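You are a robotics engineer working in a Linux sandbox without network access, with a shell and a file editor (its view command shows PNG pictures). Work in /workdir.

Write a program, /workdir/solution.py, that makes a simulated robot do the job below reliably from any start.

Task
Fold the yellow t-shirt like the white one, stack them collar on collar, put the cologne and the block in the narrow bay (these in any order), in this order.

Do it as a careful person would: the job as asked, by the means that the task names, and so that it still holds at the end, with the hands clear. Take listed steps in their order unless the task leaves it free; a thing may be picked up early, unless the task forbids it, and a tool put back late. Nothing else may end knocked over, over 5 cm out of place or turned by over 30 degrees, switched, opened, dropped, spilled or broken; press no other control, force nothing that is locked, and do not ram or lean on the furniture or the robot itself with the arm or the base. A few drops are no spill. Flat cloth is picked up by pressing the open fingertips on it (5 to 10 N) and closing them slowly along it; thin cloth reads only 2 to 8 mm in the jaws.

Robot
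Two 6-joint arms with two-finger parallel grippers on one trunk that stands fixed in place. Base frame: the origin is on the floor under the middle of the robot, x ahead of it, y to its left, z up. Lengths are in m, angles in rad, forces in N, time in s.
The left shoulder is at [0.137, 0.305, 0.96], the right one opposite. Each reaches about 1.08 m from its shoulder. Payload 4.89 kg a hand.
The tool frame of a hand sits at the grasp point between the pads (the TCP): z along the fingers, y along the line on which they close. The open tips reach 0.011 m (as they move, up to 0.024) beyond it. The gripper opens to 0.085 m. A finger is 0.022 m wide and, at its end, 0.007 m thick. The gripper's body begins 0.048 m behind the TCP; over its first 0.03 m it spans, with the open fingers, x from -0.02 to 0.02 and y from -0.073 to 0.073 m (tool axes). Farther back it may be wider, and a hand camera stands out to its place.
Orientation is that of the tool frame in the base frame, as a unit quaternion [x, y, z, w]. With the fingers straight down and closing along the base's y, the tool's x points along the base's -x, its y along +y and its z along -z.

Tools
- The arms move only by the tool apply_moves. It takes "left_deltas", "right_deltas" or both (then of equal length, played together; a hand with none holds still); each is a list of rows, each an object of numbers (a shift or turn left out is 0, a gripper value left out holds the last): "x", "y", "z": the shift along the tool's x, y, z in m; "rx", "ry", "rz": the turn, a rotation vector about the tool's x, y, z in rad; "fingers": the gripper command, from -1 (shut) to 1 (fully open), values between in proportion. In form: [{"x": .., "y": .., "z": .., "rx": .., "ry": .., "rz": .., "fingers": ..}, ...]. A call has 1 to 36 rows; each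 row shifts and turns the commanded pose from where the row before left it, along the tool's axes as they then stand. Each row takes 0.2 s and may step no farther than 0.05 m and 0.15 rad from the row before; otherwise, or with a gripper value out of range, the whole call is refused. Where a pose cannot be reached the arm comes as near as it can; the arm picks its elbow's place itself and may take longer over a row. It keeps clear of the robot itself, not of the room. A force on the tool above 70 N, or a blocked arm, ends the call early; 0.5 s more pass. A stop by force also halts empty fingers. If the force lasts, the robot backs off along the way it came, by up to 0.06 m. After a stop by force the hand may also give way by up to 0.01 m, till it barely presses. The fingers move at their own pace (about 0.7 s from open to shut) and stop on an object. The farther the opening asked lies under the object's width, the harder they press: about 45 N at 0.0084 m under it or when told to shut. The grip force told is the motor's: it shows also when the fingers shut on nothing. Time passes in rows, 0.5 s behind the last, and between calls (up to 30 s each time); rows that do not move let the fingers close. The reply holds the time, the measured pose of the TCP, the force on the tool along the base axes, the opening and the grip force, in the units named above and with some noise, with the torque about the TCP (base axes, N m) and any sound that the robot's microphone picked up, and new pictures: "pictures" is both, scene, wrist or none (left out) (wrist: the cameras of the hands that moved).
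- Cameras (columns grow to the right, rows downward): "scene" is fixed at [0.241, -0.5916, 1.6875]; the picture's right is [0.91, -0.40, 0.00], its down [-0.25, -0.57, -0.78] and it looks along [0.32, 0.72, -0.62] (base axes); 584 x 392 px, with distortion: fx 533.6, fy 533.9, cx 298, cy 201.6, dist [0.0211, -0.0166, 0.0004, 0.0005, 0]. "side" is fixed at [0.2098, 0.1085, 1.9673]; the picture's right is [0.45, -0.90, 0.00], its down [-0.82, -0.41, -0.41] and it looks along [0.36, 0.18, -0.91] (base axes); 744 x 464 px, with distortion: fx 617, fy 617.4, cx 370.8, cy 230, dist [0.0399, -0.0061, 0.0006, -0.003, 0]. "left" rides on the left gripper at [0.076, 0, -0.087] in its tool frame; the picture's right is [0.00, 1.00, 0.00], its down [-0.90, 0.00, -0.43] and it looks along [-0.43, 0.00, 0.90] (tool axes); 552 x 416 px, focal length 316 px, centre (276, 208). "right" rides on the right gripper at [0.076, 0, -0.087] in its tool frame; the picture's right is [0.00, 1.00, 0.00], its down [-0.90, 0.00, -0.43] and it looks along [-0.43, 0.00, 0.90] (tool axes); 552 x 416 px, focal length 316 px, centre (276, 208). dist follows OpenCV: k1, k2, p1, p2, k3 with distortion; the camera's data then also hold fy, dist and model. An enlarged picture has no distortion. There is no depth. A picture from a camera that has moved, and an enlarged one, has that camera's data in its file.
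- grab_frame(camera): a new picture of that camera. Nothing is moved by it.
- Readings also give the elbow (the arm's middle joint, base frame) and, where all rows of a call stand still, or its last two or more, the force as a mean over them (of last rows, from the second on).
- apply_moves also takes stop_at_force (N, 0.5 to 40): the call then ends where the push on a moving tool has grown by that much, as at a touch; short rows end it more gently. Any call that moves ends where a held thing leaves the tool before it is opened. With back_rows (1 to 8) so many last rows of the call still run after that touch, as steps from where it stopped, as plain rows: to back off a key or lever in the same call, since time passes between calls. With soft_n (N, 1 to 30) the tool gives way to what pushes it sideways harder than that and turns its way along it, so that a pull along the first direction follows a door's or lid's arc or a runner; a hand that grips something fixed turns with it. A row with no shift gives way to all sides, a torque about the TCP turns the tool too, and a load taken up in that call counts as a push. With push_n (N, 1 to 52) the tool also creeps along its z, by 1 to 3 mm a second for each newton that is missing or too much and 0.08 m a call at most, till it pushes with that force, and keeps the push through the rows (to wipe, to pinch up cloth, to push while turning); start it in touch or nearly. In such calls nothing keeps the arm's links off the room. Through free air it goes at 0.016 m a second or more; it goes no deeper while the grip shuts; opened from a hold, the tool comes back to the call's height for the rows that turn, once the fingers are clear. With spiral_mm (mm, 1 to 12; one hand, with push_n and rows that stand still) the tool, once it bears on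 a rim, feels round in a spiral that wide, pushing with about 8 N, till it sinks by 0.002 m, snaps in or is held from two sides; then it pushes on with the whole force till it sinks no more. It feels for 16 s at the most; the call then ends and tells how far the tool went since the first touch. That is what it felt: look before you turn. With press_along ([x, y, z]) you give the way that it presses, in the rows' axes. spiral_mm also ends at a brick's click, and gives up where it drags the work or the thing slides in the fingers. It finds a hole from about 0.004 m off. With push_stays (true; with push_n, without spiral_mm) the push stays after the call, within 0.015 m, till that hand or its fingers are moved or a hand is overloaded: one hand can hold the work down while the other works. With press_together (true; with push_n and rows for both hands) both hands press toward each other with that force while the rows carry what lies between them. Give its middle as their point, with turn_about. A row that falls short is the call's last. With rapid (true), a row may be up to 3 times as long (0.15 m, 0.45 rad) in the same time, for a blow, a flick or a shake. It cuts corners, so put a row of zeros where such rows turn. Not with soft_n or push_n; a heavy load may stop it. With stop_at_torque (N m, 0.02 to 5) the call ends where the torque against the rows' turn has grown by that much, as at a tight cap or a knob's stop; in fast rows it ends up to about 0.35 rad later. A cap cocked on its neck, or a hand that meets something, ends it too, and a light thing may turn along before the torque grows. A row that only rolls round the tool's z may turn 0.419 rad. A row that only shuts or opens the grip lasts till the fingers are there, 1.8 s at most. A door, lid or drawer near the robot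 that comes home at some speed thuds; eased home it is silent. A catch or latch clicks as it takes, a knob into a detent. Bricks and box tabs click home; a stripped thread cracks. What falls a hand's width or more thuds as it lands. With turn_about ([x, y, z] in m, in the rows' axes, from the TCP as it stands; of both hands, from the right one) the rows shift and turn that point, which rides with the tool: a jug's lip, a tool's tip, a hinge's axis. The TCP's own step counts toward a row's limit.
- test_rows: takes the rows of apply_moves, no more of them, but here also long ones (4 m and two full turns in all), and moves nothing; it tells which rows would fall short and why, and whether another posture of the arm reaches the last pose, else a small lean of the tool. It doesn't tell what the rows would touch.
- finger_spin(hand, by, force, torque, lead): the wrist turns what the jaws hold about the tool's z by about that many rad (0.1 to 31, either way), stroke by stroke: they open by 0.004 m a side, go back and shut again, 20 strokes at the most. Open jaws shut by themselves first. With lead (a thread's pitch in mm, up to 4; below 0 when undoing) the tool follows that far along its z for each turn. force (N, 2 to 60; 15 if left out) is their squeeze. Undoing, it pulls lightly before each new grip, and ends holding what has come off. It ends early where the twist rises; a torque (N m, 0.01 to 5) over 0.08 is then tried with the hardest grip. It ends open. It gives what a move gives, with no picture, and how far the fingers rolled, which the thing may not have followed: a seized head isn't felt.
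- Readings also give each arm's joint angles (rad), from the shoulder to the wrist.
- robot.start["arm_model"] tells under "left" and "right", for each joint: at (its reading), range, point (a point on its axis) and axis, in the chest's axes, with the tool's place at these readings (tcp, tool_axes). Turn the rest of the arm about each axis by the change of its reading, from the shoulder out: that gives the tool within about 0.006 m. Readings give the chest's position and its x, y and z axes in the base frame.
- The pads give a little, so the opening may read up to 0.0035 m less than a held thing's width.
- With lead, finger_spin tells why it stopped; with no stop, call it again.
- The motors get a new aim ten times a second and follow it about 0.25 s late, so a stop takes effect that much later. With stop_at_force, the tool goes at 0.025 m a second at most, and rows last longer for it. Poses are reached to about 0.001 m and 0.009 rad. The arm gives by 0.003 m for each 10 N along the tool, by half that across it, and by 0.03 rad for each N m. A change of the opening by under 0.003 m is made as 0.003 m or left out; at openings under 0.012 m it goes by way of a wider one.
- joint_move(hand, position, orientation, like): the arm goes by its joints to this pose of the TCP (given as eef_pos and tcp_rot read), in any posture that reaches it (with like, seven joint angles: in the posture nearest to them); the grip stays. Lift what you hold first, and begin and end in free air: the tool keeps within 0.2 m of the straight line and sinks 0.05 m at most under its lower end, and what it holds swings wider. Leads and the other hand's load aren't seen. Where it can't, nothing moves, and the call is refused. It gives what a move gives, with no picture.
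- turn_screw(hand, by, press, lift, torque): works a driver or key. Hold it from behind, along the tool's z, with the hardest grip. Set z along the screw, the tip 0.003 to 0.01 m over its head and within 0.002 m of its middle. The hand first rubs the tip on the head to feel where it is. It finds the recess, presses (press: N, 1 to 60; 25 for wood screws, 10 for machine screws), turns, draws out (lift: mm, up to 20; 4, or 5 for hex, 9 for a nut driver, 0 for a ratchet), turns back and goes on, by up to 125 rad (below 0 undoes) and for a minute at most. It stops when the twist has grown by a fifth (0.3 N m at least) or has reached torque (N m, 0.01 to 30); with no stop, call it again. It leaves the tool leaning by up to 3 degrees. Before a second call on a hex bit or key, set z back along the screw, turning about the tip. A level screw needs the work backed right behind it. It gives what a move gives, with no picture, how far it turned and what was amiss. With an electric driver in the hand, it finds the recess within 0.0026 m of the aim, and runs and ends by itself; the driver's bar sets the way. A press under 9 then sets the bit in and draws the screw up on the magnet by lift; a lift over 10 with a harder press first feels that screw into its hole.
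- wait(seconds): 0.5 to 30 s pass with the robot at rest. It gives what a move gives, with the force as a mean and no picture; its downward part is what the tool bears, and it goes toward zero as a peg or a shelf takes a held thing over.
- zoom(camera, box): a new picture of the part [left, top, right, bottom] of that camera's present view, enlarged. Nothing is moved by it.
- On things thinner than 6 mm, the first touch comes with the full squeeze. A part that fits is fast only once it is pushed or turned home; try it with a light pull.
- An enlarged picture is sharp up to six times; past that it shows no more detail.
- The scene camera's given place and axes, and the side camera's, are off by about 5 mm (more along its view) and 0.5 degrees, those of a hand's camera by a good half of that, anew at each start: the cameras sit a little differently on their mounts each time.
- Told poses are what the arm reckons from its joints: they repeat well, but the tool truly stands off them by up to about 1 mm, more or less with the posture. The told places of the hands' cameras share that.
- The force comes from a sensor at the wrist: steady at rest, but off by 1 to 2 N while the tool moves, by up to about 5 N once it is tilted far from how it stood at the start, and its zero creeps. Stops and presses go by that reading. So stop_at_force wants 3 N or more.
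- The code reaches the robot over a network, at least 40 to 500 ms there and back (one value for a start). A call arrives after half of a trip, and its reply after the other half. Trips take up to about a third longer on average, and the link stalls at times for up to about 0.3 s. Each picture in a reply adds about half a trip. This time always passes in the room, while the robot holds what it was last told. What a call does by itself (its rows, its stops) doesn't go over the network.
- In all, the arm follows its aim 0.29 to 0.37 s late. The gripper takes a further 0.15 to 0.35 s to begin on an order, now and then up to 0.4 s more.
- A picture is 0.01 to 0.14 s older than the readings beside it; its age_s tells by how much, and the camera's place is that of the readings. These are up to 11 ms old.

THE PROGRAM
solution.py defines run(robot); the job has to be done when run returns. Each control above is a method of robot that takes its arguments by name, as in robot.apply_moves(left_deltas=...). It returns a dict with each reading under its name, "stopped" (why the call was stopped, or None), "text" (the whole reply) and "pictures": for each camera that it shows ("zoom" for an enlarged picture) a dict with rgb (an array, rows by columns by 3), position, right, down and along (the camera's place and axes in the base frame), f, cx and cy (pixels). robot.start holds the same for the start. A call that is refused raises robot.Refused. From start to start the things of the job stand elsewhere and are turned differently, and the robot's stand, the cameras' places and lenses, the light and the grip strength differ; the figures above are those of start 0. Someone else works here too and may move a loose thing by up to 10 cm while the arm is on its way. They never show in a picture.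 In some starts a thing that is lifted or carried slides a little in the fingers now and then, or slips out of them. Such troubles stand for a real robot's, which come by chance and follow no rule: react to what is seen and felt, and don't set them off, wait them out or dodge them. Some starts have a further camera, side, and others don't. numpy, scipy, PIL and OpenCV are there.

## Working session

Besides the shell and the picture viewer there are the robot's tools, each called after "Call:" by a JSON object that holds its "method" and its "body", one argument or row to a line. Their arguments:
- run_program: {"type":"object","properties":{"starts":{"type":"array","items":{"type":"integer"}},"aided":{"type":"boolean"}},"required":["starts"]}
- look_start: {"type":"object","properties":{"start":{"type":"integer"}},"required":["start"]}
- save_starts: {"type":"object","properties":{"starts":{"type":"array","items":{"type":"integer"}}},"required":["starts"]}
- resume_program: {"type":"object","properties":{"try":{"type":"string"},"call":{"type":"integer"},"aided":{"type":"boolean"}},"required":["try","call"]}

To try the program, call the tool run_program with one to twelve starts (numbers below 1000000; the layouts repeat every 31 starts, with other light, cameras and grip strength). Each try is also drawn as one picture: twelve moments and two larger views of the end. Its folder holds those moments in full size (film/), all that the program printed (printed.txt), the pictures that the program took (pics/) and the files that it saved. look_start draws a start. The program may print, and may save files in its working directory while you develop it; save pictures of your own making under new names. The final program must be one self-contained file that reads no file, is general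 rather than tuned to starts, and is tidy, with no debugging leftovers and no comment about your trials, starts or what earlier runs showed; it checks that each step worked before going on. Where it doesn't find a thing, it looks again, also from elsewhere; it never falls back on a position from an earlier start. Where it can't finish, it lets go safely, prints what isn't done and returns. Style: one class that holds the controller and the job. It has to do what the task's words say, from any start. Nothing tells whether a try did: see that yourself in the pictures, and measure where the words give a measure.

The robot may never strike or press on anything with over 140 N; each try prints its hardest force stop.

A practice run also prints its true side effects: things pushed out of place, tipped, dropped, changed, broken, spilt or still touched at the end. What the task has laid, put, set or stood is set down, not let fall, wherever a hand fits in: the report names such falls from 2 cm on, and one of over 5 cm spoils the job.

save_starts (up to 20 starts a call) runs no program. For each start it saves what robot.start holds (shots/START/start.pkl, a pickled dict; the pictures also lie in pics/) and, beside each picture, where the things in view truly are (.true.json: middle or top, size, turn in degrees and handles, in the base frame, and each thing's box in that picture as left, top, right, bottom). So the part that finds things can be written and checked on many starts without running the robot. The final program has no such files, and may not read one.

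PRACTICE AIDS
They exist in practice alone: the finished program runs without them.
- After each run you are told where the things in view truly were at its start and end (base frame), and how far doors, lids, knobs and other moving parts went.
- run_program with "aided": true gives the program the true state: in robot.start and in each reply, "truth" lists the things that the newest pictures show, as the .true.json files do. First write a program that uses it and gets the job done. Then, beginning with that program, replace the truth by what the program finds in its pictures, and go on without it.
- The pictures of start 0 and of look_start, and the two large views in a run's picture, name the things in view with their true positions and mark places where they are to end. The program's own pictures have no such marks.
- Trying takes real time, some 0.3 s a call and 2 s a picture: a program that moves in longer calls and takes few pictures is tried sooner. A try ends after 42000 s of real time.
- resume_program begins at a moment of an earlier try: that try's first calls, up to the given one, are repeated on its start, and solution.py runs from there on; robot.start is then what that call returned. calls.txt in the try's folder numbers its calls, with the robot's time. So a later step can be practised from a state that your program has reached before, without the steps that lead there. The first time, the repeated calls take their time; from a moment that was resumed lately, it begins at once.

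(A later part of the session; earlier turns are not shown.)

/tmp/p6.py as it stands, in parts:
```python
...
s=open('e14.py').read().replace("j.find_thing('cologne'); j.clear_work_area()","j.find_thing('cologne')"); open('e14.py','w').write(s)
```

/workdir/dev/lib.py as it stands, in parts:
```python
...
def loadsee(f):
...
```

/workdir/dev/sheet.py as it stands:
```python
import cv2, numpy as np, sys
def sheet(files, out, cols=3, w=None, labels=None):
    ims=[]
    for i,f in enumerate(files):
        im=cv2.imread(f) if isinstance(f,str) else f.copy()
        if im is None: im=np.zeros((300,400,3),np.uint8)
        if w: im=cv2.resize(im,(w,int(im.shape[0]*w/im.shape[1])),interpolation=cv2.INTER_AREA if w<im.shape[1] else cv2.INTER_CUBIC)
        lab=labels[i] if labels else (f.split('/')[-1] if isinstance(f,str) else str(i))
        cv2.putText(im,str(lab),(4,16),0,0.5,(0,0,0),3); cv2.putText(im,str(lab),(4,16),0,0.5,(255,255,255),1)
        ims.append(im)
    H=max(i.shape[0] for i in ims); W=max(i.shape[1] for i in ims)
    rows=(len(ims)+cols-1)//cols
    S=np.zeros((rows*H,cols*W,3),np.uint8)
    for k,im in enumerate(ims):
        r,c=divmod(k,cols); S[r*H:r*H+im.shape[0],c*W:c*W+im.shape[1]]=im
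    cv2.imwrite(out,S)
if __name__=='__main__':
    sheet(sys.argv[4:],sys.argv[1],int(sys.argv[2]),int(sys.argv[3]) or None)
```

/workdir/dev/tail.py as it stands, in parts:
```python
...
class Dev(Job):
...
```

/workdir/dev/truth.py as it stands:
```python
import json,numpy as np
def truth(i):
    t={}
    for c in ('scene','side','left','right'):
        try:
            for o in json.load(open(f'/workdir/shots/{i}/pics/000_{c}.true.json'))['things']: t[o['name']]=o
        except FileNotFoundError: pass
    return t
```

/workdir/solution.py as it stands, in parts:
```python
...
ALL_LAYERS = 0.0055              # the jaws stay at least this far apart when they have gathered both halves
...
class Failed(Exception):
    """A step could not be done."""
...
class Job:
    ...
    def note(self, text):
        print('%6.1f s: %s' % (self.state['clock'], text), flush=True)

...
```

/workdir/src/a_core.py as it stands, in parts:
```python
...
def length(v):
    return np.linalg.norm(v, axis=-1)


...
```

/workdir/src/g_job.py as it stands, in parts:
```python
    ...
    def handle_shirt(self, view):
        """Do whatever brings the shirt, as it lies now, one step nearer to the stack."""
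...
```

```bash
cd /workdir && cat dev/e15.py; echo ------; cat dev/e16.py; echo ------; cat dev/devjob.py; echo -----; cat dev/mk.sh dev/build.sh dev/brief.sh; echo ----; cat dev/t_pull.py; cat dev/ed.py; cat dev/lib.py
```

```text
class Full(Dev):
    def see_shirt(s):
        if time.time()-s.t0>4200 and s.shape!='folded': raise Failed('real time is up')
        return Dev.see_shirt(s)
    def fold_onto_pile(s,plan):
        if not getattr(s,'filmed',0): s.filmed=1; s.film=(7,1,2,3,4,5,6)
        s.note('  order %d side %d'%(plan['order'],plan['side']))
        Dev.fold_onto_pile(s,plan)
def run(robot):
    j=Full(robot)
    try: j.run()
    except Exception: j.note(traceback.format_exc())
------
class Full(Dev):
    stacks=0
    def see_shirt(s):
        if time.time()-s.t0>7200 and s.shape!='folded': raise Failed('real time is up')
        return Dev.see_shirt(s)
    def fold_onto_pile(s,plan):
        s.note('  order %d side %d'%(plan['order'],plan['side'])); s.side=plan['side']
        Dev.fold_onto_pile(s,plan)
    def stack_flaw(s,view):
        f=Dev.stack_flaw(s,view); s.stacks+=1
        if f<=1.5 and s.stacks==1:
            for along,across in((-0.09,s.side),(-0.09,-s.side),(-0.03,s.side),(0.04,s.side),(-0.02,-s.side)):
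                place=s.pile['centre']+along*s.pile['along']+0.068*across*left_of(s.pile['along'])
                hand,pose=s.best_pinch(place,s.pile['along'],level=TRAY_HEIGHT+0.006,opening=0.025)
                s.travel({hand:s.shifted(pose,z=s.z+0.095)},0.11); s.touch_down(hand,0.07,4.0); z=s.now(hand)[2]-s.z
                s.move({hand:[s.shifted(s.now(hand),z=s.z+0.11)]}); s.snap(hand)
                s.note('  pat %.2f %d z %.3f top %s'%(along,across,z,s.truth.get('yellow t-shirt',{}).get('top_z')))
            f=Dev.stack_flaw(s,s.see_shirt())
        if s.stacks==1 and time.time()-s.t0<3500 and int(1e4*abs(s.tray_home['centre'][0]))%3: s.note('  FORCED REDO'); return 9
        return f
def run(robot):
    j=Full(robot)
    try: j.run()
    except Exception: j.note(traceback.format_exc())
------


import time, pickle, traceback
np.set_printoptions(precision=3, suppress=True, linewidth=200)
class Counted:
    def __init__(s,r): s.r=r; s.n=0; s.start=r.start; s.Refused=r.Refused
    def __getattr__(s,k):
        f=getattr(s.r,k)
        def g(**a): s.n+=1; return f(**a)
        return g
class Dev(Job):
    def __init__(s, robot):
        s.t0=time.time(); s.truth={}; s.n=0; Job.__init__(s, Counted(robot)); s.read(robot.start)
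    def read(s, reply):
        t=reply.get('truth')
        if t:
            for o in (t['things'] if isinstance(t,dict) else t): s.truth[o['name']]=o
        if reply.get('stopped') and 'as much as was asked' not in reply['stopped']: s.note('STOP '+reply['stopped'][:130]+' w %.0f %.0f'%(1000*reply['left_grip_width'],1000*reply['right_grip_width']))
        if 'left_eef_pos' in reply and len(reply['text'].split('clock:')[0])>3 and not reply.get('stopped'): s.note('TEXT '+reply['text'].split('clock:')[0][:150])
        return Job.read(s, reply)
    def note(s, text):
        with open('log.txt','a') as f: f.write('%5.0f|%4.0f %s\n'%(s.state['clock'],time.time()-s.t0,text))
    film=()
    def shot(s,tag,at,size=0.3,cams=('scene','side')):
        for cam in cams:
            p=s.robot.start['pictures'].get(cam) or getattr(s,'fixed',{}).get(cam)
            if p is None: continue
            c=s.project(p,at); r=size*p['f']/length(at-p['position']); H,W=p['rgb'].shape[:2]
            box=[int(np.clip(c[0]-r,0,W-40)),int(np.clip(c[1]-r,0,H-40)),int(np.clip(c[0]+r,40,W)),int(np.clip(c[1]+r,40,H))]
            z=s.robot.zoom(camera=cam,box=box)['pictures']['zoom']; s.k=getattr(s,'k',0)+1; cv2.imwrite('shot%02d_%s_%s.png'%(s.k,tag,cam),z['rgb'][...,::-1])
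    def move(s, paths, **kw):
        n=len(next(iter(paths.values())))
        if s.film and n==s.film[0] and all(s.opening[h]<0.001 for h in paths) and max(p[-2][2] for p in paths.values())<s.z+0.1:
            cuts=[0,*s.film[1:],n]; s.film=()
            for a,b in zip(cuts,cuts[1:]):
                r=s.move({h:p[a:b] for h,p in paths.items()},**kw)
                at=np.mean([s.now(h)[:3] for h in paths],0); at[2]=(at[2]+s.z)/2; s.shot('n%d_%d'%(n,b),at,0.26,('scene',))
                if r: break
            return r
        r=Job.move(s, paths, **kw)
        if r=='a hand fell short': s.note('FELL SHORT '+' '.join('%s now %s want %s'%(h,s.now(h),np.array(paths[h][-1])) for h in paths)+' | '+' '.join(str(s.now(h)) for h in HANDS))
        if not r:
            for h in paths:
                e=length(s.now(h)[:3]-paths[h][-1][:3])
                if e>0.012: s.note('  off by %.3f %s at %s'%(e,h,paths[h][-1]))
        return r
    def pinch(s, poses, *a, **k):
        r=Job.pinch(s, poses, *a, **k); s.note('  pinch '+' '.join('%s z%.0f t%.1f w%.0f F%.0f'%(h[0],1000*(s.now(h)[2]-s.z),length(s.now(h)[4:6]),1000*s.width(h),s.state[h+'_force'][2]) for h in poses)); return r
    def see_shirt(s):
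        v=Job.see_shirt(s); s.n+=1; y=s.truth.get('yellow t-shirt')
        pickle.dump(dict(centre=v['grid'].mean((0,1)),rgb=np.clip(v['rgb'],0,255).astype(np.uint8),mask=np.packbits(v['mask']),truth=y,table=s.table,tray=s.tray,pile=s.pile,bay=s.bay,gains=s.gains,call=s.robot.n,things=s.things,z=s.z,clock=s.state['clock'],shape=s.shape,holds=s.holds,moves=s.moves,tray_home=s.tray_home,tray_aside=s.tray_aside,tray_drawn=s.tray_drawn),open('see%02d.pkl'%s.n,'wb'))
        s.note('  see%02d area %.4f %s call %d'%(s.n,v['mask'].sum()*1e-6,(y['lies_open'],y['top_z']) if y else '',s.robot.n)); return v
    def put_down(s):
        s.note('  widths %.1f %.1f z %.2f %.2f'%(1000*s.width('left'),1000*s.width('right'),s.now('left')[2]-s.z,s.now('right')[2]-s.z)); s.film=(); Job.put_down(s)
    def worst(s,**f):
        s.note('  '+s.shape+': '+' '.join('%s %.2f'%kv for kv in f.items())); return max(f.values())
    def fit_pattern(s,v,shape='flat'):
        F=Job.fit_pattern(s,v,shape); s.note('  fit %s %.2f %s'%(shape,F['score'],'P' if v['print'] is not None else 'u' if v['face_up'] else '-')); return F
    def find_thing(s,name,*a):
        Job.find_thing(s,name,*a); t=s.things[name]; T=s.truth.get(name)
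        s.note('  %s at %s %s q%.2f'%(name,t['place'],'LYING %.2f'%t['yaw'] if t['lying'] else '',t['quality'])+(' err %s tilt %s'%((t['place']-T['centre'][:2]),T.get('tilt')) if T else ''))
    def report(s):
        T=s.truth
        for n,t in s.things.items():
            if n in T: print('   ',n,t['place'],'err',t['place']-T[n]['centre'][:2],'tilt',T[n]['tilt'])
        if 'narrow bay' in T: print('    bay err',s.bay['centre']-T['narrow bay']['top'][:2],s.bay['size'],'pile err',s.pile['centre']-T['folded white t-shirt']['centre'][:2],s.pile['size'],'%.1f'%(np.degrees(angle_of(s.pile['along']))-T['narrow bay']['yaw']),'table',s.table['corner'],s.table['size'])
    def restore(s, f):
        d=pickle.load(open('/workdir/runs/'+f+'.pkl','rb'))
        for k in('table','tray','pile','bay','things','z','gains'): setattr(s,k,d[k])
        n=d['rgb'].shape[0]; grid=s.grid(d['centre'],n*MAP_STEP+1e-6,MAP_STEP); mask=np.unpackbits(d['mask'])[:n*n].reshape(n,n)>0
        s.shirt_at=grid[mask].mean(0); s.robot.n=d['call']; s.n=int(f[-2:])
        for k in('shape','holds','moves','tray_home','tray_aside','tray_drawn'): setattr(s,k,d.get(k,getattr(s,k)))
        v=s.describe(grid,d['rgb'].astype(np.float32),mask); s.shirt_outline=v['outline'][::4]
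        return v
-----
#!/bin/bash
cd /workdir; cat dev/devjob.py dev/$1.py > dev/tail.py; dev/build.sh dev/tail.py
#!/bin/bash
# usage: build.sh [dev tail]
cd /workdir; cat src/[a-y]*_*.py ${1:-src/z_run.py} > solution.py; python3 -m py_compile solution.py
#!/bin/bash
for d in "$@"; do echo "== ${d##*_start}"; grep -v "  see\|  fit\| at \[\|hangs\|pinch\|order\|moving\|putting\|table is\|  flat:\|  pat" $d/log.txt | cut -c1-260 | sed 's/hanging the shirt by two corners/C/; s/hanging the shirt by its shoulders/S/; s/hanging the shirt by its hem/H/; s/folding the shirt in two/F/; s/folding the sides under and laying the shirt on the white one/W/; s/pulling the shirt within reach of both hands/pull/; s/sliding the tray/tray/; s/drawing the shirt out by one corner/DRAW/; s/the hold on the shirt was lost/LOST/' | awk '{t=substr($0,7,4); s=substr($0,12); if (length(s)<6) printf "%s ",s; else printf "\n   [%s] %s\n   ",t,s}' | grep -v "^ *$"; done
----
from lib import *
j,v,d=loadsee('/workdir/runs/025_start1009/see01.pkl'); j.note=print; j.shirt_outline=v['outline'][::4]
im=bgr(v['rgb']); g=v['grid']; poly(j,im,g,tablepts(j.table),(0,0,255),t=2)
cell=lambda p:tuple(int(x) for x in j.cell_of(g,p))
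def drag(p,q,*a,**k): print('drag',p,q,j.table_margin(q)); cv2.arrowedLine(im,cell(p),cell(q),(255,0,0),2); poly(j,im,g,v['outline']+q-p,(255,255,0))
j.drag=drag; j.spread=lambda *a,**k:print('spread')
fit=j.fit_pattern(v); print(fit['score'],j.shortfall(v,fit,'collar','shoulder'),fit['in_place']['hem',1],fit['in_place']['hem',-1])
j.hang_by_shoulders(v,fit)
cv2.imwrite('/workdir/view/a.png',im)
def sub(f,a,b,n=1):
    s=open(f).read(); assert s.count(a)>=1,(f,a); open(f,'w').write(s.replace(a,b) if n==0 else s.replace(a,b,n))
def cut(f,a,b,new):
    s=open(f).read(); i=s.index(a); k=s.index(b,i) if b else len(s); open(f,'w').write(s[:i]+new+s[k:])
A,B,C,T,D,E,F,G=('/workdir/src/%s.py'%n for n in('a_core','b_see','c_things','ca_tray','d_cloth','e_open','f_fold','g_job'))
import glob,pickle,sys,time,json
sys.path.insert(0,'/workdir/dev')
from sheet import sheet
from truth import truth
exec(''.join(open(f).read() for f in sorted(glob.glob('/workdir/src/[a-y]*_*.py'))))
np.set_printoptions(precision=3,suppress=True,linewidth=220)
class Fake:
    def __init__(s,i): s.start=pickle.load(open(f'/workdir/shots/{i}/start.pkl','rb'))
def bgr(a): return np.clip(a,0,255).astype(np.uint8)[...,::-1].copy()
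def poly(j,im,grid,pts,col,closed=True,t=1): cv2.polylines(im,[np.round(j.cell_of(grid,pts)).astype(np.int32)],closed,col,t)
def boxpts(b): return b['centre']+np.array([[1,1],[1,-1],[-1,-1],[-1,1]])*b['size']/2@np.array([b['along'],left_of(b['along'])])
def tablepts(t): return t['corner']+np.array([[0,0],[1,0],[1,1],[0,1]])*t['size']@t['axes']
def loadpic(f):
    d=json.load(open(f[:-4]+'.json')); p={k:(np.array(v) if isinstance(v,list) else v) for k,v in d.items()}
    p['rgb']=cv2.imread(f)[...,::-1].copy(); h,w=p['rgb'].shape[:2]; fr=np.ones((h,w),bool)
    if f.endswith(('left.png','right.png')): fr[255:,:175]=False; fr[255:,385:]=False
    p['free']=fr; return p
def loadsee(f):
    d=pickle.load(open(f,'rb')); n=d['rgb'].shape[0]; grid=Job.grid(d['centre'],n*MAP_STEP+1e-6,MAP_STEP); mask=np.unpackbits(d['mask'])[:n*n].reshape(n,n)>0
    o=max(cv2.findContours(mask.astype(np.uint8),cv2.RETR_EXTERNAL,cv2.CHAIN_APPROX_NONE)[0],key=len)
    v=dict(grid=grid,rgb=d['rgb'].astype(np.float32),mask=mask,outline=Job.place_of(grid,o[:,0]),area=mask.sum()*1e-6)
    import re; j=Job(Fake(int(re.search(r'start(\d+)',f).group(1))%31))
    for k in('table','tray','pile','things','z','bay'): setattr(j,k,d.get(k))
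    for t in j.things.values(): t.setdefault('lying',False)
    v=j.describe(grid,v['rgb'],mask); j.shirt_at=grid[mask].mean(0); j.shirt_outline=v['outline'][::8]
    return j,v,d
def cropsee(j,v,im,size=0.6,out=None):
    c=j.cell_of(v['grid'],(v['outline'].min(0)+v['outline'].max(0))/2); n=int(size*1000); r=cv2.getRectSubPix(im,(n,n),(float(c[0]),float(c[1])))
    return cv2.resize(r,(out,out),interpolation=cv2.INTER_AREA) if out else r
```

```bash
cd /workdir && cat src/a_core.py; sed -n 225,262p src/d_cloth.py
```

```text
"""Fold the yellow t-shirt, stack it on the white one and put cologne and block into the narrow bay."""
import contextlib
import itertools

import cv2
import numpy as np
from scipy import ndimage, optimize, spatial
from scipy.spatial.transform import Rotation

HANDS = ('left', 'right')
THINGS = ('cologne', 'block')
UP = np.array([0.0, 0.0, 1.0])
TIP = 0.024                      # the shut fingertips reach this far beyond the TCP
OPEN = 0.085
MOST_LEAN, MOST_ROLL = 1.4, 2.75
CAMERA = np.array([0.076, 0.0, -0.087])
FINGERS_DOWN = np.diag([-1.0, 1.0, -1.0])
TRAY_HEIGHT, TRAY_FLOOR, PILE_HEIGHT, STACK_HEIGHT = 0.034, 0.004, 0.022, 0.07
BLOCK_SIDE = 0.04
BOTTLE_RADIUS, BOTTLE_MIDDLE, BOTTLE_HEIGHT = 0.018, 0.033, 0.09
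BOTTLE = [(BOTTLE_RADIUS, 0.002), (BOTTLE_RADIUS, 0.056), (0.014, 0.065), (0.0108, 0.068)]     # rings: (radius, height)
LABEL = (0.009, 0.052)
CAP = [BOTTLE[-1], (BOTTLE[-1][0], BOTTLE_HEIGHT)]
MOST_MOVES = 32                  # so many times the shirt is handled before the job is given up
FELL_SHORT = 'a hand fell short'
MAP_STEP = 0.001
STITCH = 0.035                   # how much darker a row of stitches is than the cloth beside it

# Half of the flat shirt's outline (along from the hem, across from the middle), and the edges between its points.
PATTERN = np.array([(0.0, 0.0), (0.0, 0.149), (0.253, 0.152), (0.244, 0.187), (0.331, 0.243), (0.403, 0.135),
                    (0.44, 0.054), (0.427, 0.03), (0.423, 0.0)])
EDGES = ('hem', 'side', 'armpit', 'cuff', 'sleeve', 'shoulder', 'collar', 'collar')
PRINT = np.array([0.292, 0.0])   # the middle of the print on the front
HALFWAY = 0.22                   # the shirt is folded in two this far from the hem,
CREASE = 0.083                   # and its sides are folded under along lines this far from the middle
SIDE_GRIPS = (0.145, 0.018)      # such a line is held at these distances from the first fold
SIDE_OPENINGS = (0.045, 0.036)   # the jaws' openings there; the wider one has to gather the loose lower half as well
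ALL_LAYERS = 0.0055              # the jaws stay at least this far apart when they have gathered both halves
LONGEST = 0.52                   # from a cuff to the far corner of the hem
PLEAT = 0.018                    # a pinch draws this much cloth into the jaws from either side
SHAPES = dict(flat=(PATTERN, EDGES), halved=(np.array([(HALFWAY, 0.0), (HALFWAY, 0.15), *PATTERN[2:]]), ('fold', *EDGES[1:])))
LEVELS = dict(flat=0.006, halved=0.016, folded=0.04)     # heights over the table at which these shapes are mapped

# Ways to hang the shirt between the hands: the likely and the longest span, the length that hangs down, and half
# of the outline that it covers once it is laid down, from the middle between the hands. One of the pairs of places
# 'next' should then lie within 'reach' of the hands. 'finish' is the end of the way down: (way left, height).
PLAIN_FINISH = [(0.13, 0.17), (0.02, 0.045), (0.0, 0.015)]
CORNER_HOLD = dict(name='corners', span=0.37, longest=0.5, hang=0.31, half=[(0.02, 0.22), (-0.2, 0.2), (-0.3, 0.08)],
                   next=[[(-0.28, -0.05), (-0.28, 0.05)]], reach=1.04, finish=PLAIN_FINISH)
SHOULDER_HOLD = dict(name='shoulders', span=0.28, longest=0.4, hang=0.385, half=(PATTERN[1:7] - [0.38, 0])[::-1],
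                     next=[[(-0.175, 0.135), (-0.175, -0.135)]], reach=0.97, finish=PLAIN_FINISH)
HEM_HOLD = dict(name='hem', span=0.23, longest=0.31, hang=0.425, half=[0.015, 0] - PATTERN[1:7] * [1, -1],
                next=[[(-0.19, 0.135), (-0.19, -0.135)]], reach=0.97, finish=PLAIN_FINISH)
HALF_HOLD = dict(name='middle', span=0.27, longest=0.32, hang=0.225,
                 half=[HALFWAY + PLEAT, 0] - SHAPES['halved'][0][1:7] * [1, -1],
                 next=[[(PLEAT - grip, y) for grip in SIDE_GRIPS] for y in (CREASE, -CREASE)], reach=0.97,
                 finish=[(0.13, 0.125), (0.05, 0.05), (0.015, 0.02)])

# The way of the hands over the pile: (across, height). It lays one side down, turns back and ends with the other.
SIDE_LAY = [(0.085, 0.33), (-0.03, 0.24), (-0.114, 0.195), (-0.073, 0.164), (0.0, 0.07), (0.053, 0.029), (0.069, 0.019)]
# Where the folded shirt is patted: (along, across) from the middle of the pile.
PATS = [(-0.09, 0.068), (-0.09, -0.068), (-0.03, 0.068), (0.04, 0.068), (-0.02, -0.068)]


class Failed(Exception):
    """A step could not be done."""


class Slipped(Exception):
    """A hand has lost its hold on the cloth."""


def unit(v):
    v = np.asarray(v, float)
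    return v / np.maximum(np.linalg.norm(v, axis=-1, keepdims=True), 1e-9)


def heading(angle):
    return np.stack([np.cos(angle), np.sin(angle)], -1)


def angle_of(v):
    return np.arctan2(v[..., 1], v[..., 0])


def left_of(v):
    return np.stack([-v[..., 1], v[..., 0]], -1)


def wrap(angle):
    return (angle + np.pi) % (2 * np.pi) - np.pi


def length(v):
    return np.linalg.norm(v, axis=-1)


def at_height(xy, z):
    xy = np.asarray(xy, float)
    return np.concatenate([xy, np.broadcast_to(z, xy.shape[:-1])[..., None]], -1)


def other_than(hand):
    return HANDS[1 - HANDS.index(hand)]


def disc(radius):
    return cv2.getStructuringElement(cv2.MORPH_ELLIPSE, (2 * int(radius) + 1,) * 2)


def morph(mask, operation, radius):
    return cv2.morphologyEx(mask.astype(np.uint8), operation, disc(radius)) > 0


def largest(mask):
    count, labels, stats, _ = cv2.connectedComponentsWithStats(mask.astype(np.uint8))
    return labels == 1 + np.argmax(stats[1:, cv2.CC_STAT_AREA]) if count > 1 else mask & False


class Job:
    """Controller and job.

    A hand pose is the vector [x, y, z, yaw, lean x, lean y, opening]: the place of the fingertips, the way
    that the hand camera faces, the lean of the fingers away from straight down, and the opening of the jaws.
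    """

    def __init__(self, robot):
        self.robot = robot
        self.state = robot.start
        self.arms = {hand: self.measure_arm(hand) for hand in HANDS}
        self.opening = {hand: self.state[hand + '_grip_width'] for hand in HANDS}
        self.baseline = unit(self.arms['left']['base'] - self.arms['right']['base'])[:2]
        self.z = 0.75
        self.table = self.tray = self.pile = self.bay = None
        self.things, self.gains = {}, {}
        self.shirt_at = self.shirt_outline = self.twist = None
        self.tray_home, self.tray_aside, self.tray_drawn = None, None, False
        self.shape, self.holds, self.let_go_at = 'flat', [], []
        self.moves = self.pulls = self.preparations = 0

    def note(self, text):
        print('%6.1f s: %s' % (self.state['clock'], text), flush=True)

    # ---------------------------------------------------------------- kinematics

    def measure_arm(self, hand):
        """Link lengths and joint ranges from the robot's own arm model."""
        model, joints = self.state['arm_model'][hand], [0, 1, 3, 4, 5, 6]
        point = np.array(model['point'])[joints] + self.state['chest position']
        axis = np.array(model['axis'])[joints]
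        tcp = np.array(model['tcp']) + self.state['chest position']
        return dict(base=point[0], side=-np.sign(axis[0][2]), limits=np.array(model['range'])[joints],
                    upper=length(np.cross(point[2] - point[1], axis[1])),
                    fore=length(np.cross(point[3] - point[2], axis[1])),
                    offset=(point[4] - point[0]) @ axis[1], wrist=abs((point[5] - point[4]) @ axis[4]),
                    tool=abs((tcp - point[4]) @ axis[5]))

    @staticmethod
    def frame(pose):
        """TCP position and rotation matrix of one pose or of an array of poses."""
        flat = np.reshape(pose, (-1, 7))
        swing = Rotation.from_rotvec(at_height(-left_of(flat[:, 4:6]), 0.0))
        turn = (swing * Rotation.from_rotvec(flat[:, 3:4] * UP)).as_matrix() @ FINGERS_DOWN
        turn = turn.reshape(np.shape(pose)[:-1] + (3, 3))
        return pose[..., :3] - TIP * turn[..., 2], turn

    def bearing(self, hand, point):
        return angle_of(np.asarray(point)[..., :2] - self.arms[hand]['base'][:2])

    def distance(self, hand, point):
        return length(np.asarray(point)[..., :2] - self.arms[hand]['base'][:2])

    def neutral(self, hand, point):
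        """The yaw at which the wrist is in the middle of its range."""
        return self.bearing(hand, point) - np.arcsin(self.arms[hand]['offset'] / np.maximum(self.distance(hand, point), 0.2))

    def pose(self, hand, point, yaw, tilt=0.0, opening=None):
        """A pose that is tilted about the jaws' line; the yaw is unwound to lie within the wrist's range."""
        middle = self.neutral(hand, point)
        return np.array([*point, middle + wrap(yaw - middle), *(tilt * heading(yaw)),
                         self.opening[hand] if opening is None else opening])

    def now(self, hand):
        """The measured pose of a hand."""
        turn = Rotation.from_quat(self.state[hand + '_tcp_rot'])
        along = turn.apply(UP)
        lean = unit(along[:2]) * np.arccos(np.clip(-along[2], -1, 1))
        facing = (Rotation.from_rotvec(at_height(left_of(lean), 0.0)) * turn).apply([-1.0, 0, 0])
        point = np.array(self.state[hand + '_eef_pos']) + TIP * along
        rolled = self.neutral(hand, point) + self.arms[hand]['side'] * self.state[hand + '_joint angles'][-1]
        return np.array([*point, rolled + wrap(angle_of(facing) - rolled), *lean, self.opening[hand]])

    def joints(self, hand, pose):
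        """Joint angles, spare reach, and the chain shoulder, elbow, wrists, TCP, camera."""
        arm = self.arms[hand]
        tcp, turn = self.frame(pose)
        along, across = turn[..., 2], turn[..., 0]
        centre = tcp - arm['tool'] * along
        radius = np.maximum(self.distance(hand, centre), abs(arm['offset']) + 1e-6)
        azimuth = self.bearing(hand, centre) - np.arcsin(arm['offset'] / radius)
        out, normal = at_height(heading(azimuth), 0.0), at_height(left_of(heading(azimuth)), 0.0)
        hinge = unit(np.cross(along, normal))
        wrist = centre - arm['wrist'] * hinge
        far, high = ((wrist - arm['base']) * out).sum(-1), wrist[..., 2] - arm['base'][2]
        span = np.hypot(far, high)
        upper, fore = arm['upper'], arm['fore']
        bend = np.arccos(np.clip((span ** 2 - upper ** 2 - fore ** 2) / (2 * upper * fore), -1, 1))
        lift = np.arctan2(far, high) - np.arctan2(fore * np.sin(bend), upper + fore * np.cos(bend))
        pitch = lift + bend - np.arctan2((hinge * out).sum(-1), hinge[..., 2]) + np.pi / 2
        roll = np.arctan2((np.cross(hinge, across) * along).sum(-1), -(hinge * across).sum(-1))
        angles = np.stack([-arm['side'] * azimuth, lift, bend, (pitch + 1.3) % (2 * np.pi) - 1.3,
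                           np.arccos(np.clip(-arm['side'] * (along * normal).sum(-1), -1, 1)),
                           arm['side'] * roll], -1)
        shoulder = arm['base'] + arm['offset'] * normal
        elbow = arm['base'] + upper * (out * np.sin(lift)[..., None] + UP * np.cos(lift)[..., None])
        chain = [shoulder, elbow + arm['offset'] * normal, elbow, wrist - arm['offset'] * normal, wrist, centre,
                 tcp - 0.05 * along, tcp + turn @ CAMERA]
        return angles, upper + fore - span, np.stack(chain, -2)

    def leeway(self, hand, pose):
        """Spare reach at these poses (-1 where a joint's range or the table is in the way), and whether they keep off the wall."""
        angles, spare, chain = self.joints(hand, pose)
        limits = self.arms[hand]['limits']
        good = ((angles > limits[:, 0] + 0.12) & (angles < limits[:, 1] - 0.12)).all(-1) & (np.sin(angles[..., 4]) > 0.45)
        good &= abs(pose[..., 3] - self.neutral(hand, pose) - self.arms[hand]['side'] * angles[..., 5]) < 2.0
        good &= (chain[..., 3:6, 2].min(-1) > self.z + 0.125) & (chain[..., 7, 2] > self.z + 0.042) & (length(pose[..., 4:6]) < MOST_LEAN)
        off_wall = not self.table or self.on_table(chain[..., :2])[..., 1].max(-1) < self.table['size'][1] - 0.075
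        return np.where(good, spare, -1.0), off_wall

    def feasible(self, hand, pose, least=0.008):
        """Whether the arm reaches these poses and keeps off the table and the wall behind it."""
        spare, off_wall = self.leeway(hand, pose)
        return (spare >= least) & off_wall

    def leaned(self, hand, poses, least=0.008):
        """How far each pose must lean away from the shoulder to be feasible, or else to come nearest to that."""
        amounts = np.arange(0.0, MOST_LEAN, 0.05)
        trials = np.repeat(poses[..., None, :], len(amounts), -2)
        trials[..., 4:6] += heading(self.bearing(hand, poses))[..., None, :] * amounts[:, None]
        spare, off_wall = self.leeway(hand, trials)
        return amounts[(np.minimum(spare, least) + ((spare >= least) & off_wall)).argmax(-1)]

    def within_reach(self, hand, pose):
        """The pose with as much outward lean as it needs."""
        pose = np.array(pose, float)
        pose[4:6] += heading(self.bearing(hand, pose)) * self.leaned(hand, pose)
        return pose

    def body(self, hand, pose):
        """Points along the links of an arm."""
        chain = self.joints(hand, pose)[2]
        steps = np.linspace(0, 1, 8)[:, None]
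        return np.concatenate([chain[..., None, i, :] * (1 - steps) + chain[..., None, i + 1, :] * steps
                               for i in range(chain.shape[-2] - 1)], -2)

    def arm_gap(self, poses):
        """Room between the two arms, less what the robot keeps free round its links, for each pair of poses."""
        one, other = (self.body(hand, poses[hand]) for hand in HANDS)
        radii = np.repeat([0.135, 0.06, 0.065, 0.05, 0.05, 0.045, 0.035], 8)
        return np.min([(length(one[..., i:i + 8, None, :] - other[..., None, :, :]) - radii).min((-1, -2)) - radii[i]
                       for i in range(0, len(radii), 8)], 0)

    def passes_idle(self, hand, poses):
        """Whether one arm keeps clear of the other one's home."""
        idle = other_than(hand)
        return self.arm_gap({hand: poses, idle: self.home(idle)}) > 0.01

    def keep_apart(self, dense):
        """Lean the hands outward where the arms would come too close: that draws a wrist back and lifts an elbow."""
        need = {hand: np.zeros(len(dense[hand])) for hand in HANDS}

        def with_lean(hand, amounts):
            return dense[hand] + np.pad(heading(self.bearing(hand, dense[hand])) * amounts[:, None], ((0, 0), (4, 1)))

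        for _ in range(16):
            now = {hand: with_lean(hand, need[hand]) for hand in HANDS}
            gap = self.arm_gap(now)
            if gap[1:].min(initial=1) >= 0.005:
                break
            gains = []
            for hand in HANDS:
                trial = with_lean(hand, need[hand] + 0.1)
                allowed = self.feasible(hand, trial, 0.0) & (gap < 0.005)
                gains.append((self.arm_gap({**now, hand: trial}) - gap) * allowed)
            for i, hand in enumerate(HANDS):
                need[hand] += 0.1 * ((np.argmax(gains, 0) == i) & (gains[i] > 0.001))
        for hand in HANDS:
            spare = np.maximum(MOST_LEAN - length(dense[hand][:, 4:6]), 0)
            dense[hand] = with_lean(hand, np.minimum(self.ramped(need[hand]), spare))

    # ---------------------------------------------------------------- motion

    def read(self, reply):
        if 'left_eef_pos' in reply:
            self.state = reply
        return reply

    def move(self, paths, speed=0.24, rest=0, **options):
        """Play lists of poses (equally many for each hand) and return why the motion was stopped, if it was."""
        ends = {hand: [self.now(hand)] + [np.asarray(p, float) for p in path] for hand, path in paths.items()}
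        dense = {hand: [ends[hand][0]] for hand in paths}
        for leg in range(len(next(iter(paths.values())))):
            count = 1
            for hand in paths:
                a, b = ends[hand][leg:leg + 2]
                count = max(count, length(self.frame(b)[0] - self.frame(a)[0]) / (0.2 * speed),
                            np.hypot(b[3] - a[3], length(b[4:6] - a[4:6])) / 0.135, abs(b[6] - a[6]) / 0.03)
            for hand in paths:
                dense[hand] += list(np.linspace(*ends[hand][leg:leg + 2], int(np.ceil(count - 0.02)) + 1)[1:])
        dense = {hand: self.keep_in_reach(hand, np.array(poses)) for hand, poses in dense.items()}
        if len(dense) == 2:
            self.keep_apart(dense)
        rows, places = self.rows(dense)
        places += places[-1:] * rest
        for first in range(0, len(places), 36):
            batch = {hand + '_deltas': (rows[hand] + [{}] * rest)[first:first + 36] for hand in paths}
            reply = self.read(self.robot.apply_moves(**batch, **options))
            short = any(length(reply[hand + '_eef_pos'] - place) > 0.03 for hand, place in places[:first + 36][-1].items())
            stop = reply['stopped'] or (FELL_SHORT if short else None)
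            for hand in paths:
                told = [(row['fingers'] + 1) / 2 * OPEN for row in batch[hand + '_deltas'] if 'fingers' in row]
                if told and not stop:
                    self.opening[hand] = told[-1]
                elif told:
                    self.opening[hand] = min(self.width(hand), told[-1] if reply[hand + '_finger_force'] > 5 else OPEN)
            if stop:
                return stop
        return None

    def keep_in_reach(self, hand, poses):
        """Add outward lean, smoothly, wherever a path would leave the arm's reach."""
        need = self.ramped(self.leaned(hand, poses, 0.003))
        need = np.minimum(need, np.maximum(MOST_LEAN - length(poses[:, 4:6]), 0))
        poses[:, 4:6] += heading(self.bearing(hand, poses)) * need[:, None]
        return poses

    @staticmethod
    def ramped(need):
        """The least values along a path that cover the needs, change gently and begin at zero."""
        index = np.arange(len(need))
        return np.maximum((need * (index > 0) - 0.06 * abs(index[:, None] - index)).max(1), 0) * (index > 0)

    def rows(self, dense):
        """Rows for apply_moves and the TCPs' places after each; a step that is too long for one row is split."""
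        frames = {hand: self.frame(poses) for hand, poses in dense.items()}
        rows, places = {hand: [] for hand in dense}, []
        for i in range(len(next(iter(dense.values()))) - 1):
            steps = {hand: (tcp[i + 1] - tcp[i], Rotation.from_matrix(turn[i].T @ turn[i + 1]).as_rotvec())
                     for hand, (tcp, turn) in frames.items()}
            parts = max(1, *(int(np.ceil(max(length(s) / 0.0498, length(t) / 0.149))) for s, t in steps.values()))
            places += [{hand: frames[hand][0][i] + shift * (part + 1) / parts for hand, (shift, _) in steps.items()} for part in range(parts)]
            for hand, (shift, turn) in steps.items():
                for part in range(parts):
                    axes = frames[hand][1][i] @ Rotation.from_rotvec(turn * part / parts).as_matrix()
                    values = np.concatenate([axes.T @ shift, turn]) / parts
                    row = dict(zip(('x', 'y', 'z', 'rx', 'ry', 'rz'), map(float, values)))
                    if abs(dense[hand][i + 1, 6] - dense[hand][i, 6]) > 1e-5:
                        row['fingers'] = float(np.clip(2 * dense[hand][i + 1, 6] / OPEN - 1, -1, 1))
                    rows[hand].append(row)
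        return rows, places

    @staticmethod
    def shifted(pose, by=(0, 0, 0), z=None, opening=None):
        pose = np.array(pose, float)
        pose[:len(by)] += by
        if z is not None:
            pose[2] = z
        if opening is not None:
            pose[6] = opening
        return pose

    def route(self, hand, goal, clearance=0.15):
        """Three poses that take a hand up, across and down to its goal."""
        start = self.now(hand)
        level = self.z + clearance
        return [self.within_reach(hand, self.shifted(start, z=level)) if start[2] < level - 0.01 else start,
                self.within_reach(hand, self.shifted(goal, z=level)) if goal[2] < level - 0.01 else goal, goal]

    def home(self, hand):
        base = self.arms[hand]['base']
        return self.pose(hand, [base[0] + 0.36, base[1], self.z + 0.3], 0.0, opening=OPEN)

    def travel(self, goals, clearance=0.15):
        """Take empty hands to their goals through free air, an idle one home first; true if they got there."""
        idle = [hand for hand in HANDS if hand not in goals and not self.holds_cloth(hand)]
        self.go_home(idle)
        for direct in (True, False):
            if not self.move({hand: self.route(hand, goal, clearance) for hand, goal in goals.items()}):
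                return True
            if direct:
                self.go_home([*idle, *goals])
        return False

    def crowding(self, groups):
        """How far the arms close in on each other if the hands go home in these groups, one after the other."""
        poses, gaps = {hand: self.now(hand) for hand in HANDS}, []
        for group in groups:
            ways = {hand: [poses[hand], *self.route(hand, self.home(hand))] for hand in group}
            ways = {hand: np.concatenate([np.linspace(*leg, 25) for leg in zip(way, way[1:])]) for hand, way in ways.items()}
            gaps += list(np.minimum(self.arm_gap({**poses, **ways}), 0.05))
            poses.update({hand: self.home(hand) for hand in group})
        return (np.maximum.accumulate(gaps) - gaps).max()

    def go_home(self, hands):
        """Take hands home, along with a free one that is in their way; an arm that is stuck goes by its joints."""
        away = [hand for hand in HANDS if length((self.now(hand) - self.home(hand))[:6]) > 0.04]
        asked, free = [hand for hand in away if hand in hands], [hand for hand in away if hand in hands or not self.holds_cloth(hand)]
        if not asked:
            return
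        for group in min([[asked], [free], *itertools.permutations([hand] for hand in free)], key=self.crowding):
            if self.move({hand: self.route(hand, self.home(hand)) for hand in group}):
                for hand in sorted(group, key=lambda hand: self.crowding([[hand]])):
                    tcp, turn = self.frame(self.home(hand))
                    with contextlib.suppress(self.robot.Refused):
                        self.read(self.robot.joint_move(hand=hand, position=tcp.tolist(),
                                                        orientation=Rotation.from_matrix(turn).as_quat().tolist(),
                                                        like=list(self.robot.start[hand + '_joint angles'])))

    def touch_down(self, hand, depth, force=5.0):
        """Lower a hand by at most depth; true if it met something."""
        stop = self.move({hand: [self.shifted(self.now(hand), [0, 0, -depth])]}, speed=0.05, stop_at_force=force)
        return stop not in (None, FELL_SHORT)

    def width(self, hand):
        return self.state[hand + '_grip_width']
            paths[hand] += [paths[hand][-1]] + [self.shifted(paths[hand][-1], [0, 0, rise]) for rise in (0.015, 0.09)]
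        if paths:
            self.move(paths)

    def trailing(self, poses, way, most=0.5):
        """The poses with the fingers pointing back against a way of travel, as far as the arms allow."""
        for amount in np.linspace(most, 0, 6):
            result, beyond = {}, {}
            for hand, pose in poses.items():
                trials = np.repeat([pose], 6, 0)
                trials[:, 4:6] = -way * np.linspace(amount, 0, 6)[:, None]
                ahead = trials + np.pad(0.02 * way, (0, 5))
                leans = self.leaned(hand, ahead) + [9 * (not self.feasible(hand, self.within_reach(hand, pose))) for pose in ahead]
                result[hand] = self.contact(self.within_reach(hand, trials[np.argmin(leans + np.linspace(0, amount, 6))]), 0.0)
                beyond[hand] = self.shifted(result[hand], 0.03 * way)
            if len(poses) == 1 or self.arm_gap(beyond) > 0.01:
                break
        return result

    def slip_off(self, hands, way, wipe=0.03):
        """Let go of a fold and stroke on over it, so that the pinched pleat lies down in the direction of travel."""
        paths = {}
        for hand in hands:
            pose = self.shifted(self.now(hand), opening=0.026)
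            pose[2] += max(self.contact(pose, 0.026)[2] - self.contact(pose, 0.0)[2], 0)
            paths[hand] = [pose] * 3 + [self.shifted(pose, [*(wipe * way), rise]) for rise in (0.0, 0.02, 0.08)]
        self.move(paths, speed=0.15)

    def put_down(self):
        """Lay down whatever the hands still hold of the shirt, and let go."""
        shut = [hand for hand in HANDS if self.opening[hand] < 0.03]
        high = [hand for hand in shut if self.holds_cloth(hand) and self.now(hand)[2] > self.z + 0.08]
        if len(high) == 2:
            self.move({hand: [self.within_reach(hand, self.shifted(self.now(hand), z=self.z + 0.07))] for hand in high}, speed=0.15)
        if len(high) == 1:
            self.release(set(shut) - set(high))
            self.go_home([other_than(high[0])])
            self.trail_down(high[0])
```

```bash
cd /workdir && ls runs | tail -60 | tr '\n' ' '; echo; for d in runs/02[0-3]_*; do grep -n "pulling the shirt\|  see" $d/log.txt | grep -B1 "pulling" | grep see | awk -v d=$d '{for(i=1;i<=NF;i++) if ($i ~ /^see/) print d"/"$i}'; done | tr '\n' ' '
```

```text
019_start6 019_start7 019_start9 020_start1 020_start13 020_start15 020_start19 020_start21 020_start23 020_start25 020_start9 021_start0 021_start11 021_start14 021_start17 021_start18 021_start2 021_start24 021_start27 021_start28 021_start4 021_start6 021_start9 022_start33 022_start34 022_start36 022_start38 022_start40 022_start42 022_start43 022_start47 022_start48 022_start55 022_start57 022_start59 023_start63 023_start70 023_start72 023_start75 023_start77 023_start81 023_start82 023_start83 023_start84 023_start85 023_start88 023_start90 024_start1000 024_start1001 024_start1002 024_start1003 024_start1004 024_start1005 024_start1006 024_start1007 024_start1008 024_start1009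 024_start1010 024_start1011 025_start1009 
runs/021_start17/see02 runs/021_start17/see09 runs/021_start27/see09 runs/021_start9/see02 runs/022_start33/see02 runs/022_start36/see03 runs/022_start40/see02 runs/022_start48/see03 runs/023_start63/see10 runs/023_start63/see21 runs/023_start70/see10 runs/023_start70/see13 runs/023_start70/see20 runs/023_start70/see21 runs/023_start70/see26 runs/023_start72/see02 runs/023_start75/see03 runs/023_start81/see03 runs/023_start84/see03 runs/023_start85/see03 
```

```bash
cd /workdir/dev && cat > t_pull2.py <<'EOF'
from lib import *
for f in sys.argv[1:]:
    j,v,d=loadsee('/workdir/%s.pkl'%f); j.shirt_outline=v['outline'][::4]
    for k in('shape','holds','moves','tray_home','tray_aside','tray_drawn'): setattr(j,k,d[k])
    out=[]
    j.note=lambda t:out.append(t[:40]) if 'worst' not in t else None
    j.drag=lambda p,q,*a,**k: out.append('DRAG %.2f'%length(q-p))
    j.spread=lambda *a,**k:out.append('spread')
    j.draw_out=lambda *a,**k:out.append('draw_out')
    j.find_tray=lambda *a,**k:None
    j.slide_tray=lambda *a,**k:out.append('slide')
    j.park_things=lambda *a,**k:out.append('park')
    j.fold_onto_pile=lambda *a,**k:out.append('onto pile')
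    t=time.time(); j.handle_shirt(v); print(f,d['shape'],out,'%.1fs'%(time.time()-t))
EOF
python3 t_pull2.py runs/021_start17/see02 runs/021_start17/see09 runs/021_start27/see09 runs/021_start9/see02 runs/022_start33/see02 runs/022_start36/see03 runs/022_start40/see02 runs/022_start48/see03 runs/023_start63/see10 runs/023_start63/see21 runs/023_start70/see10 runs/023_start70/see13 runs/023_start70/see20 runs/023_start70/see21 runs/023_start70/see26 runs/023_start72/see02 runs/023_start75/see03 runs/023_start81/see03 runs/023_start84/see03 runs/023_start85/see03
```

```text
runs/021_start17/see02 flat ['pulling the shirt within reach of both h', 'DRAG 0.09'] 0.3s
runs/021_start17/see09 flat ['draw_out'] 0.1s
runs/021_start27/see09 flat ['pulling the shirt within reach of both h', 'DRAG 0.13'] 0.3s
runs/021_start9/see02 flat ['pulling the shirt within reach of both h', 'DRAG 0.11'] 0.3s
runs/022_start33/see02 flat ['pulling the shirt within reach of both h', 'DRAG 0.14'] 0.5s
runs/022_start36/see03 flat ['pulling the shirt within reach of both h', 'DRAG 0.10'] 0.3s
runs/022_start40/see02 flat ['pulling the shirt within reach of both h', 'DRAG 0.11'] 0.3s
runs/022_start48/see03 flat ['pulling the shirt within reach of both h', 'DRAG 0.09'] 0.3s
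runs/023_start63/see10 flat ['pulling the shirt within reach of both h', 'DRAG 0.13'] 0.3s
runs/023_start63/see21 flat ['pulling the shirt within reach of both h', 'DRAG 0.08'] 0.4s
runs/023_start70/see10 flat ['pulling the shirt within reach of both h', 'DRAG 0.11'] 0.3s
runs/023_start70/see13 flat ['pulling the shirt within reach of both h', 'DRAG 0.14'] 0.4s
runs/023_start70/see20 flat ['pulling the shirt within reach of both h', 'DRAG 0.11'] 0.3s
runs/023_start70/see21 flat ['pulling the shirt within reach of both h', 'DRAG 0.10'] 0.5s
runs/023_start70/see26 flat ['hanging the shirt by its corners', 'spread'] 0.9s
runs/023_start72/see02 flat ['pulling the shirt within reach of both h', 'DRAG 0.09'] 0.3s
runs/023_start75/see03 flat ['pulling the shirt within reach of both h', 'DRAG 0.10'] 0.4s
runs/023_start81/see03 flat ['pulling the shirt within reach of both h', 'DRAG 0.09'] 0.4s
runs/023_start84/see03 flat ['pulling the shirt within reach of both h', 'DRAG 0.09'] 0.4s
runs/023_start85/see03 flat ['pulling the shirt within reach of both h', 'DRAG 0.10'] 0.4s
```

```bash
cd /workdir && cat > dev/e18.py <<'EOF'
class Full(Dev):
    stacks=0; force=False
    def see_shirt(s):
        if time.time()-s.t0>9000 and s.shape!='folded': raise Failed('real time is up')
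        return Dev.see_shirt(s)
    def pinch(s,poses,*a,**k):
        global ALL_LAYERS
        if len(poses)==1: ALL_LAYERS=0.0055
        return Dev.pinch(s,poses,*a,**k)
    def fold_onto_pile(s,plan):
        global ALL_LAYERS
        s.note('  order %d side %d'%(plan['order'],plan['side']))
        if s.stacks==0: ALL_LAYERS=1.0
        Dev.fold_onto_pile(s,plan)
    def stack_flaw(s,view):
        f=Dev.stack_flaw(s,view); s.stacks+=1
        if s.stacks==1 and time.time()-s.t0<4000: s.note('  FORCED REDO'); return 9
        return f
def run(robot):
    j=Full(robot)
    try: j.run()
    except Exception: j.note(traceback.format_exc())
EOF
cat > dev/brief.sh <<'EOF'
#!/bin/bash
for d in "$@"; do echo "== ${d##*_start}"; grep -v "  see\|  fit\| at \[\|hangs\|  pinch\|order\|moving\|putting\|table is\|  flat:\|  pat" $d/log.txt | cut -c1-260 | sed 's/hanging the shirt by its corners/C/; s/hanging the shirt by its shoulders/S/; s/hanging the shirt by its hem/H/; s/hanging the shirt by its middle/F/; s/folding the sides under and laying the shirt on the white one/W/; s/pulling the shirt within reach of both hands/pull/; s/sliding the tray/tray/; s/drawing the shirt out by one corner/DRAW/; s/the hold on the shirt was lost/LOST/; s/pinching again.*/again/' | awk '{t=substr($0,7,4); s=substr($0,12); if (length(s)<7) printf "%s ",s; else printf "\n   [%s] %s\n   ",t,s}' | grep -v "^ *$"; done
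EOF
dev/mk.sh e18 && tail -5 solution.py
```

```text
        return f
def run(robot):
    j=Full(robot)
    try: j.run()
    except Exception: j.note(traceback.format_exc())
```

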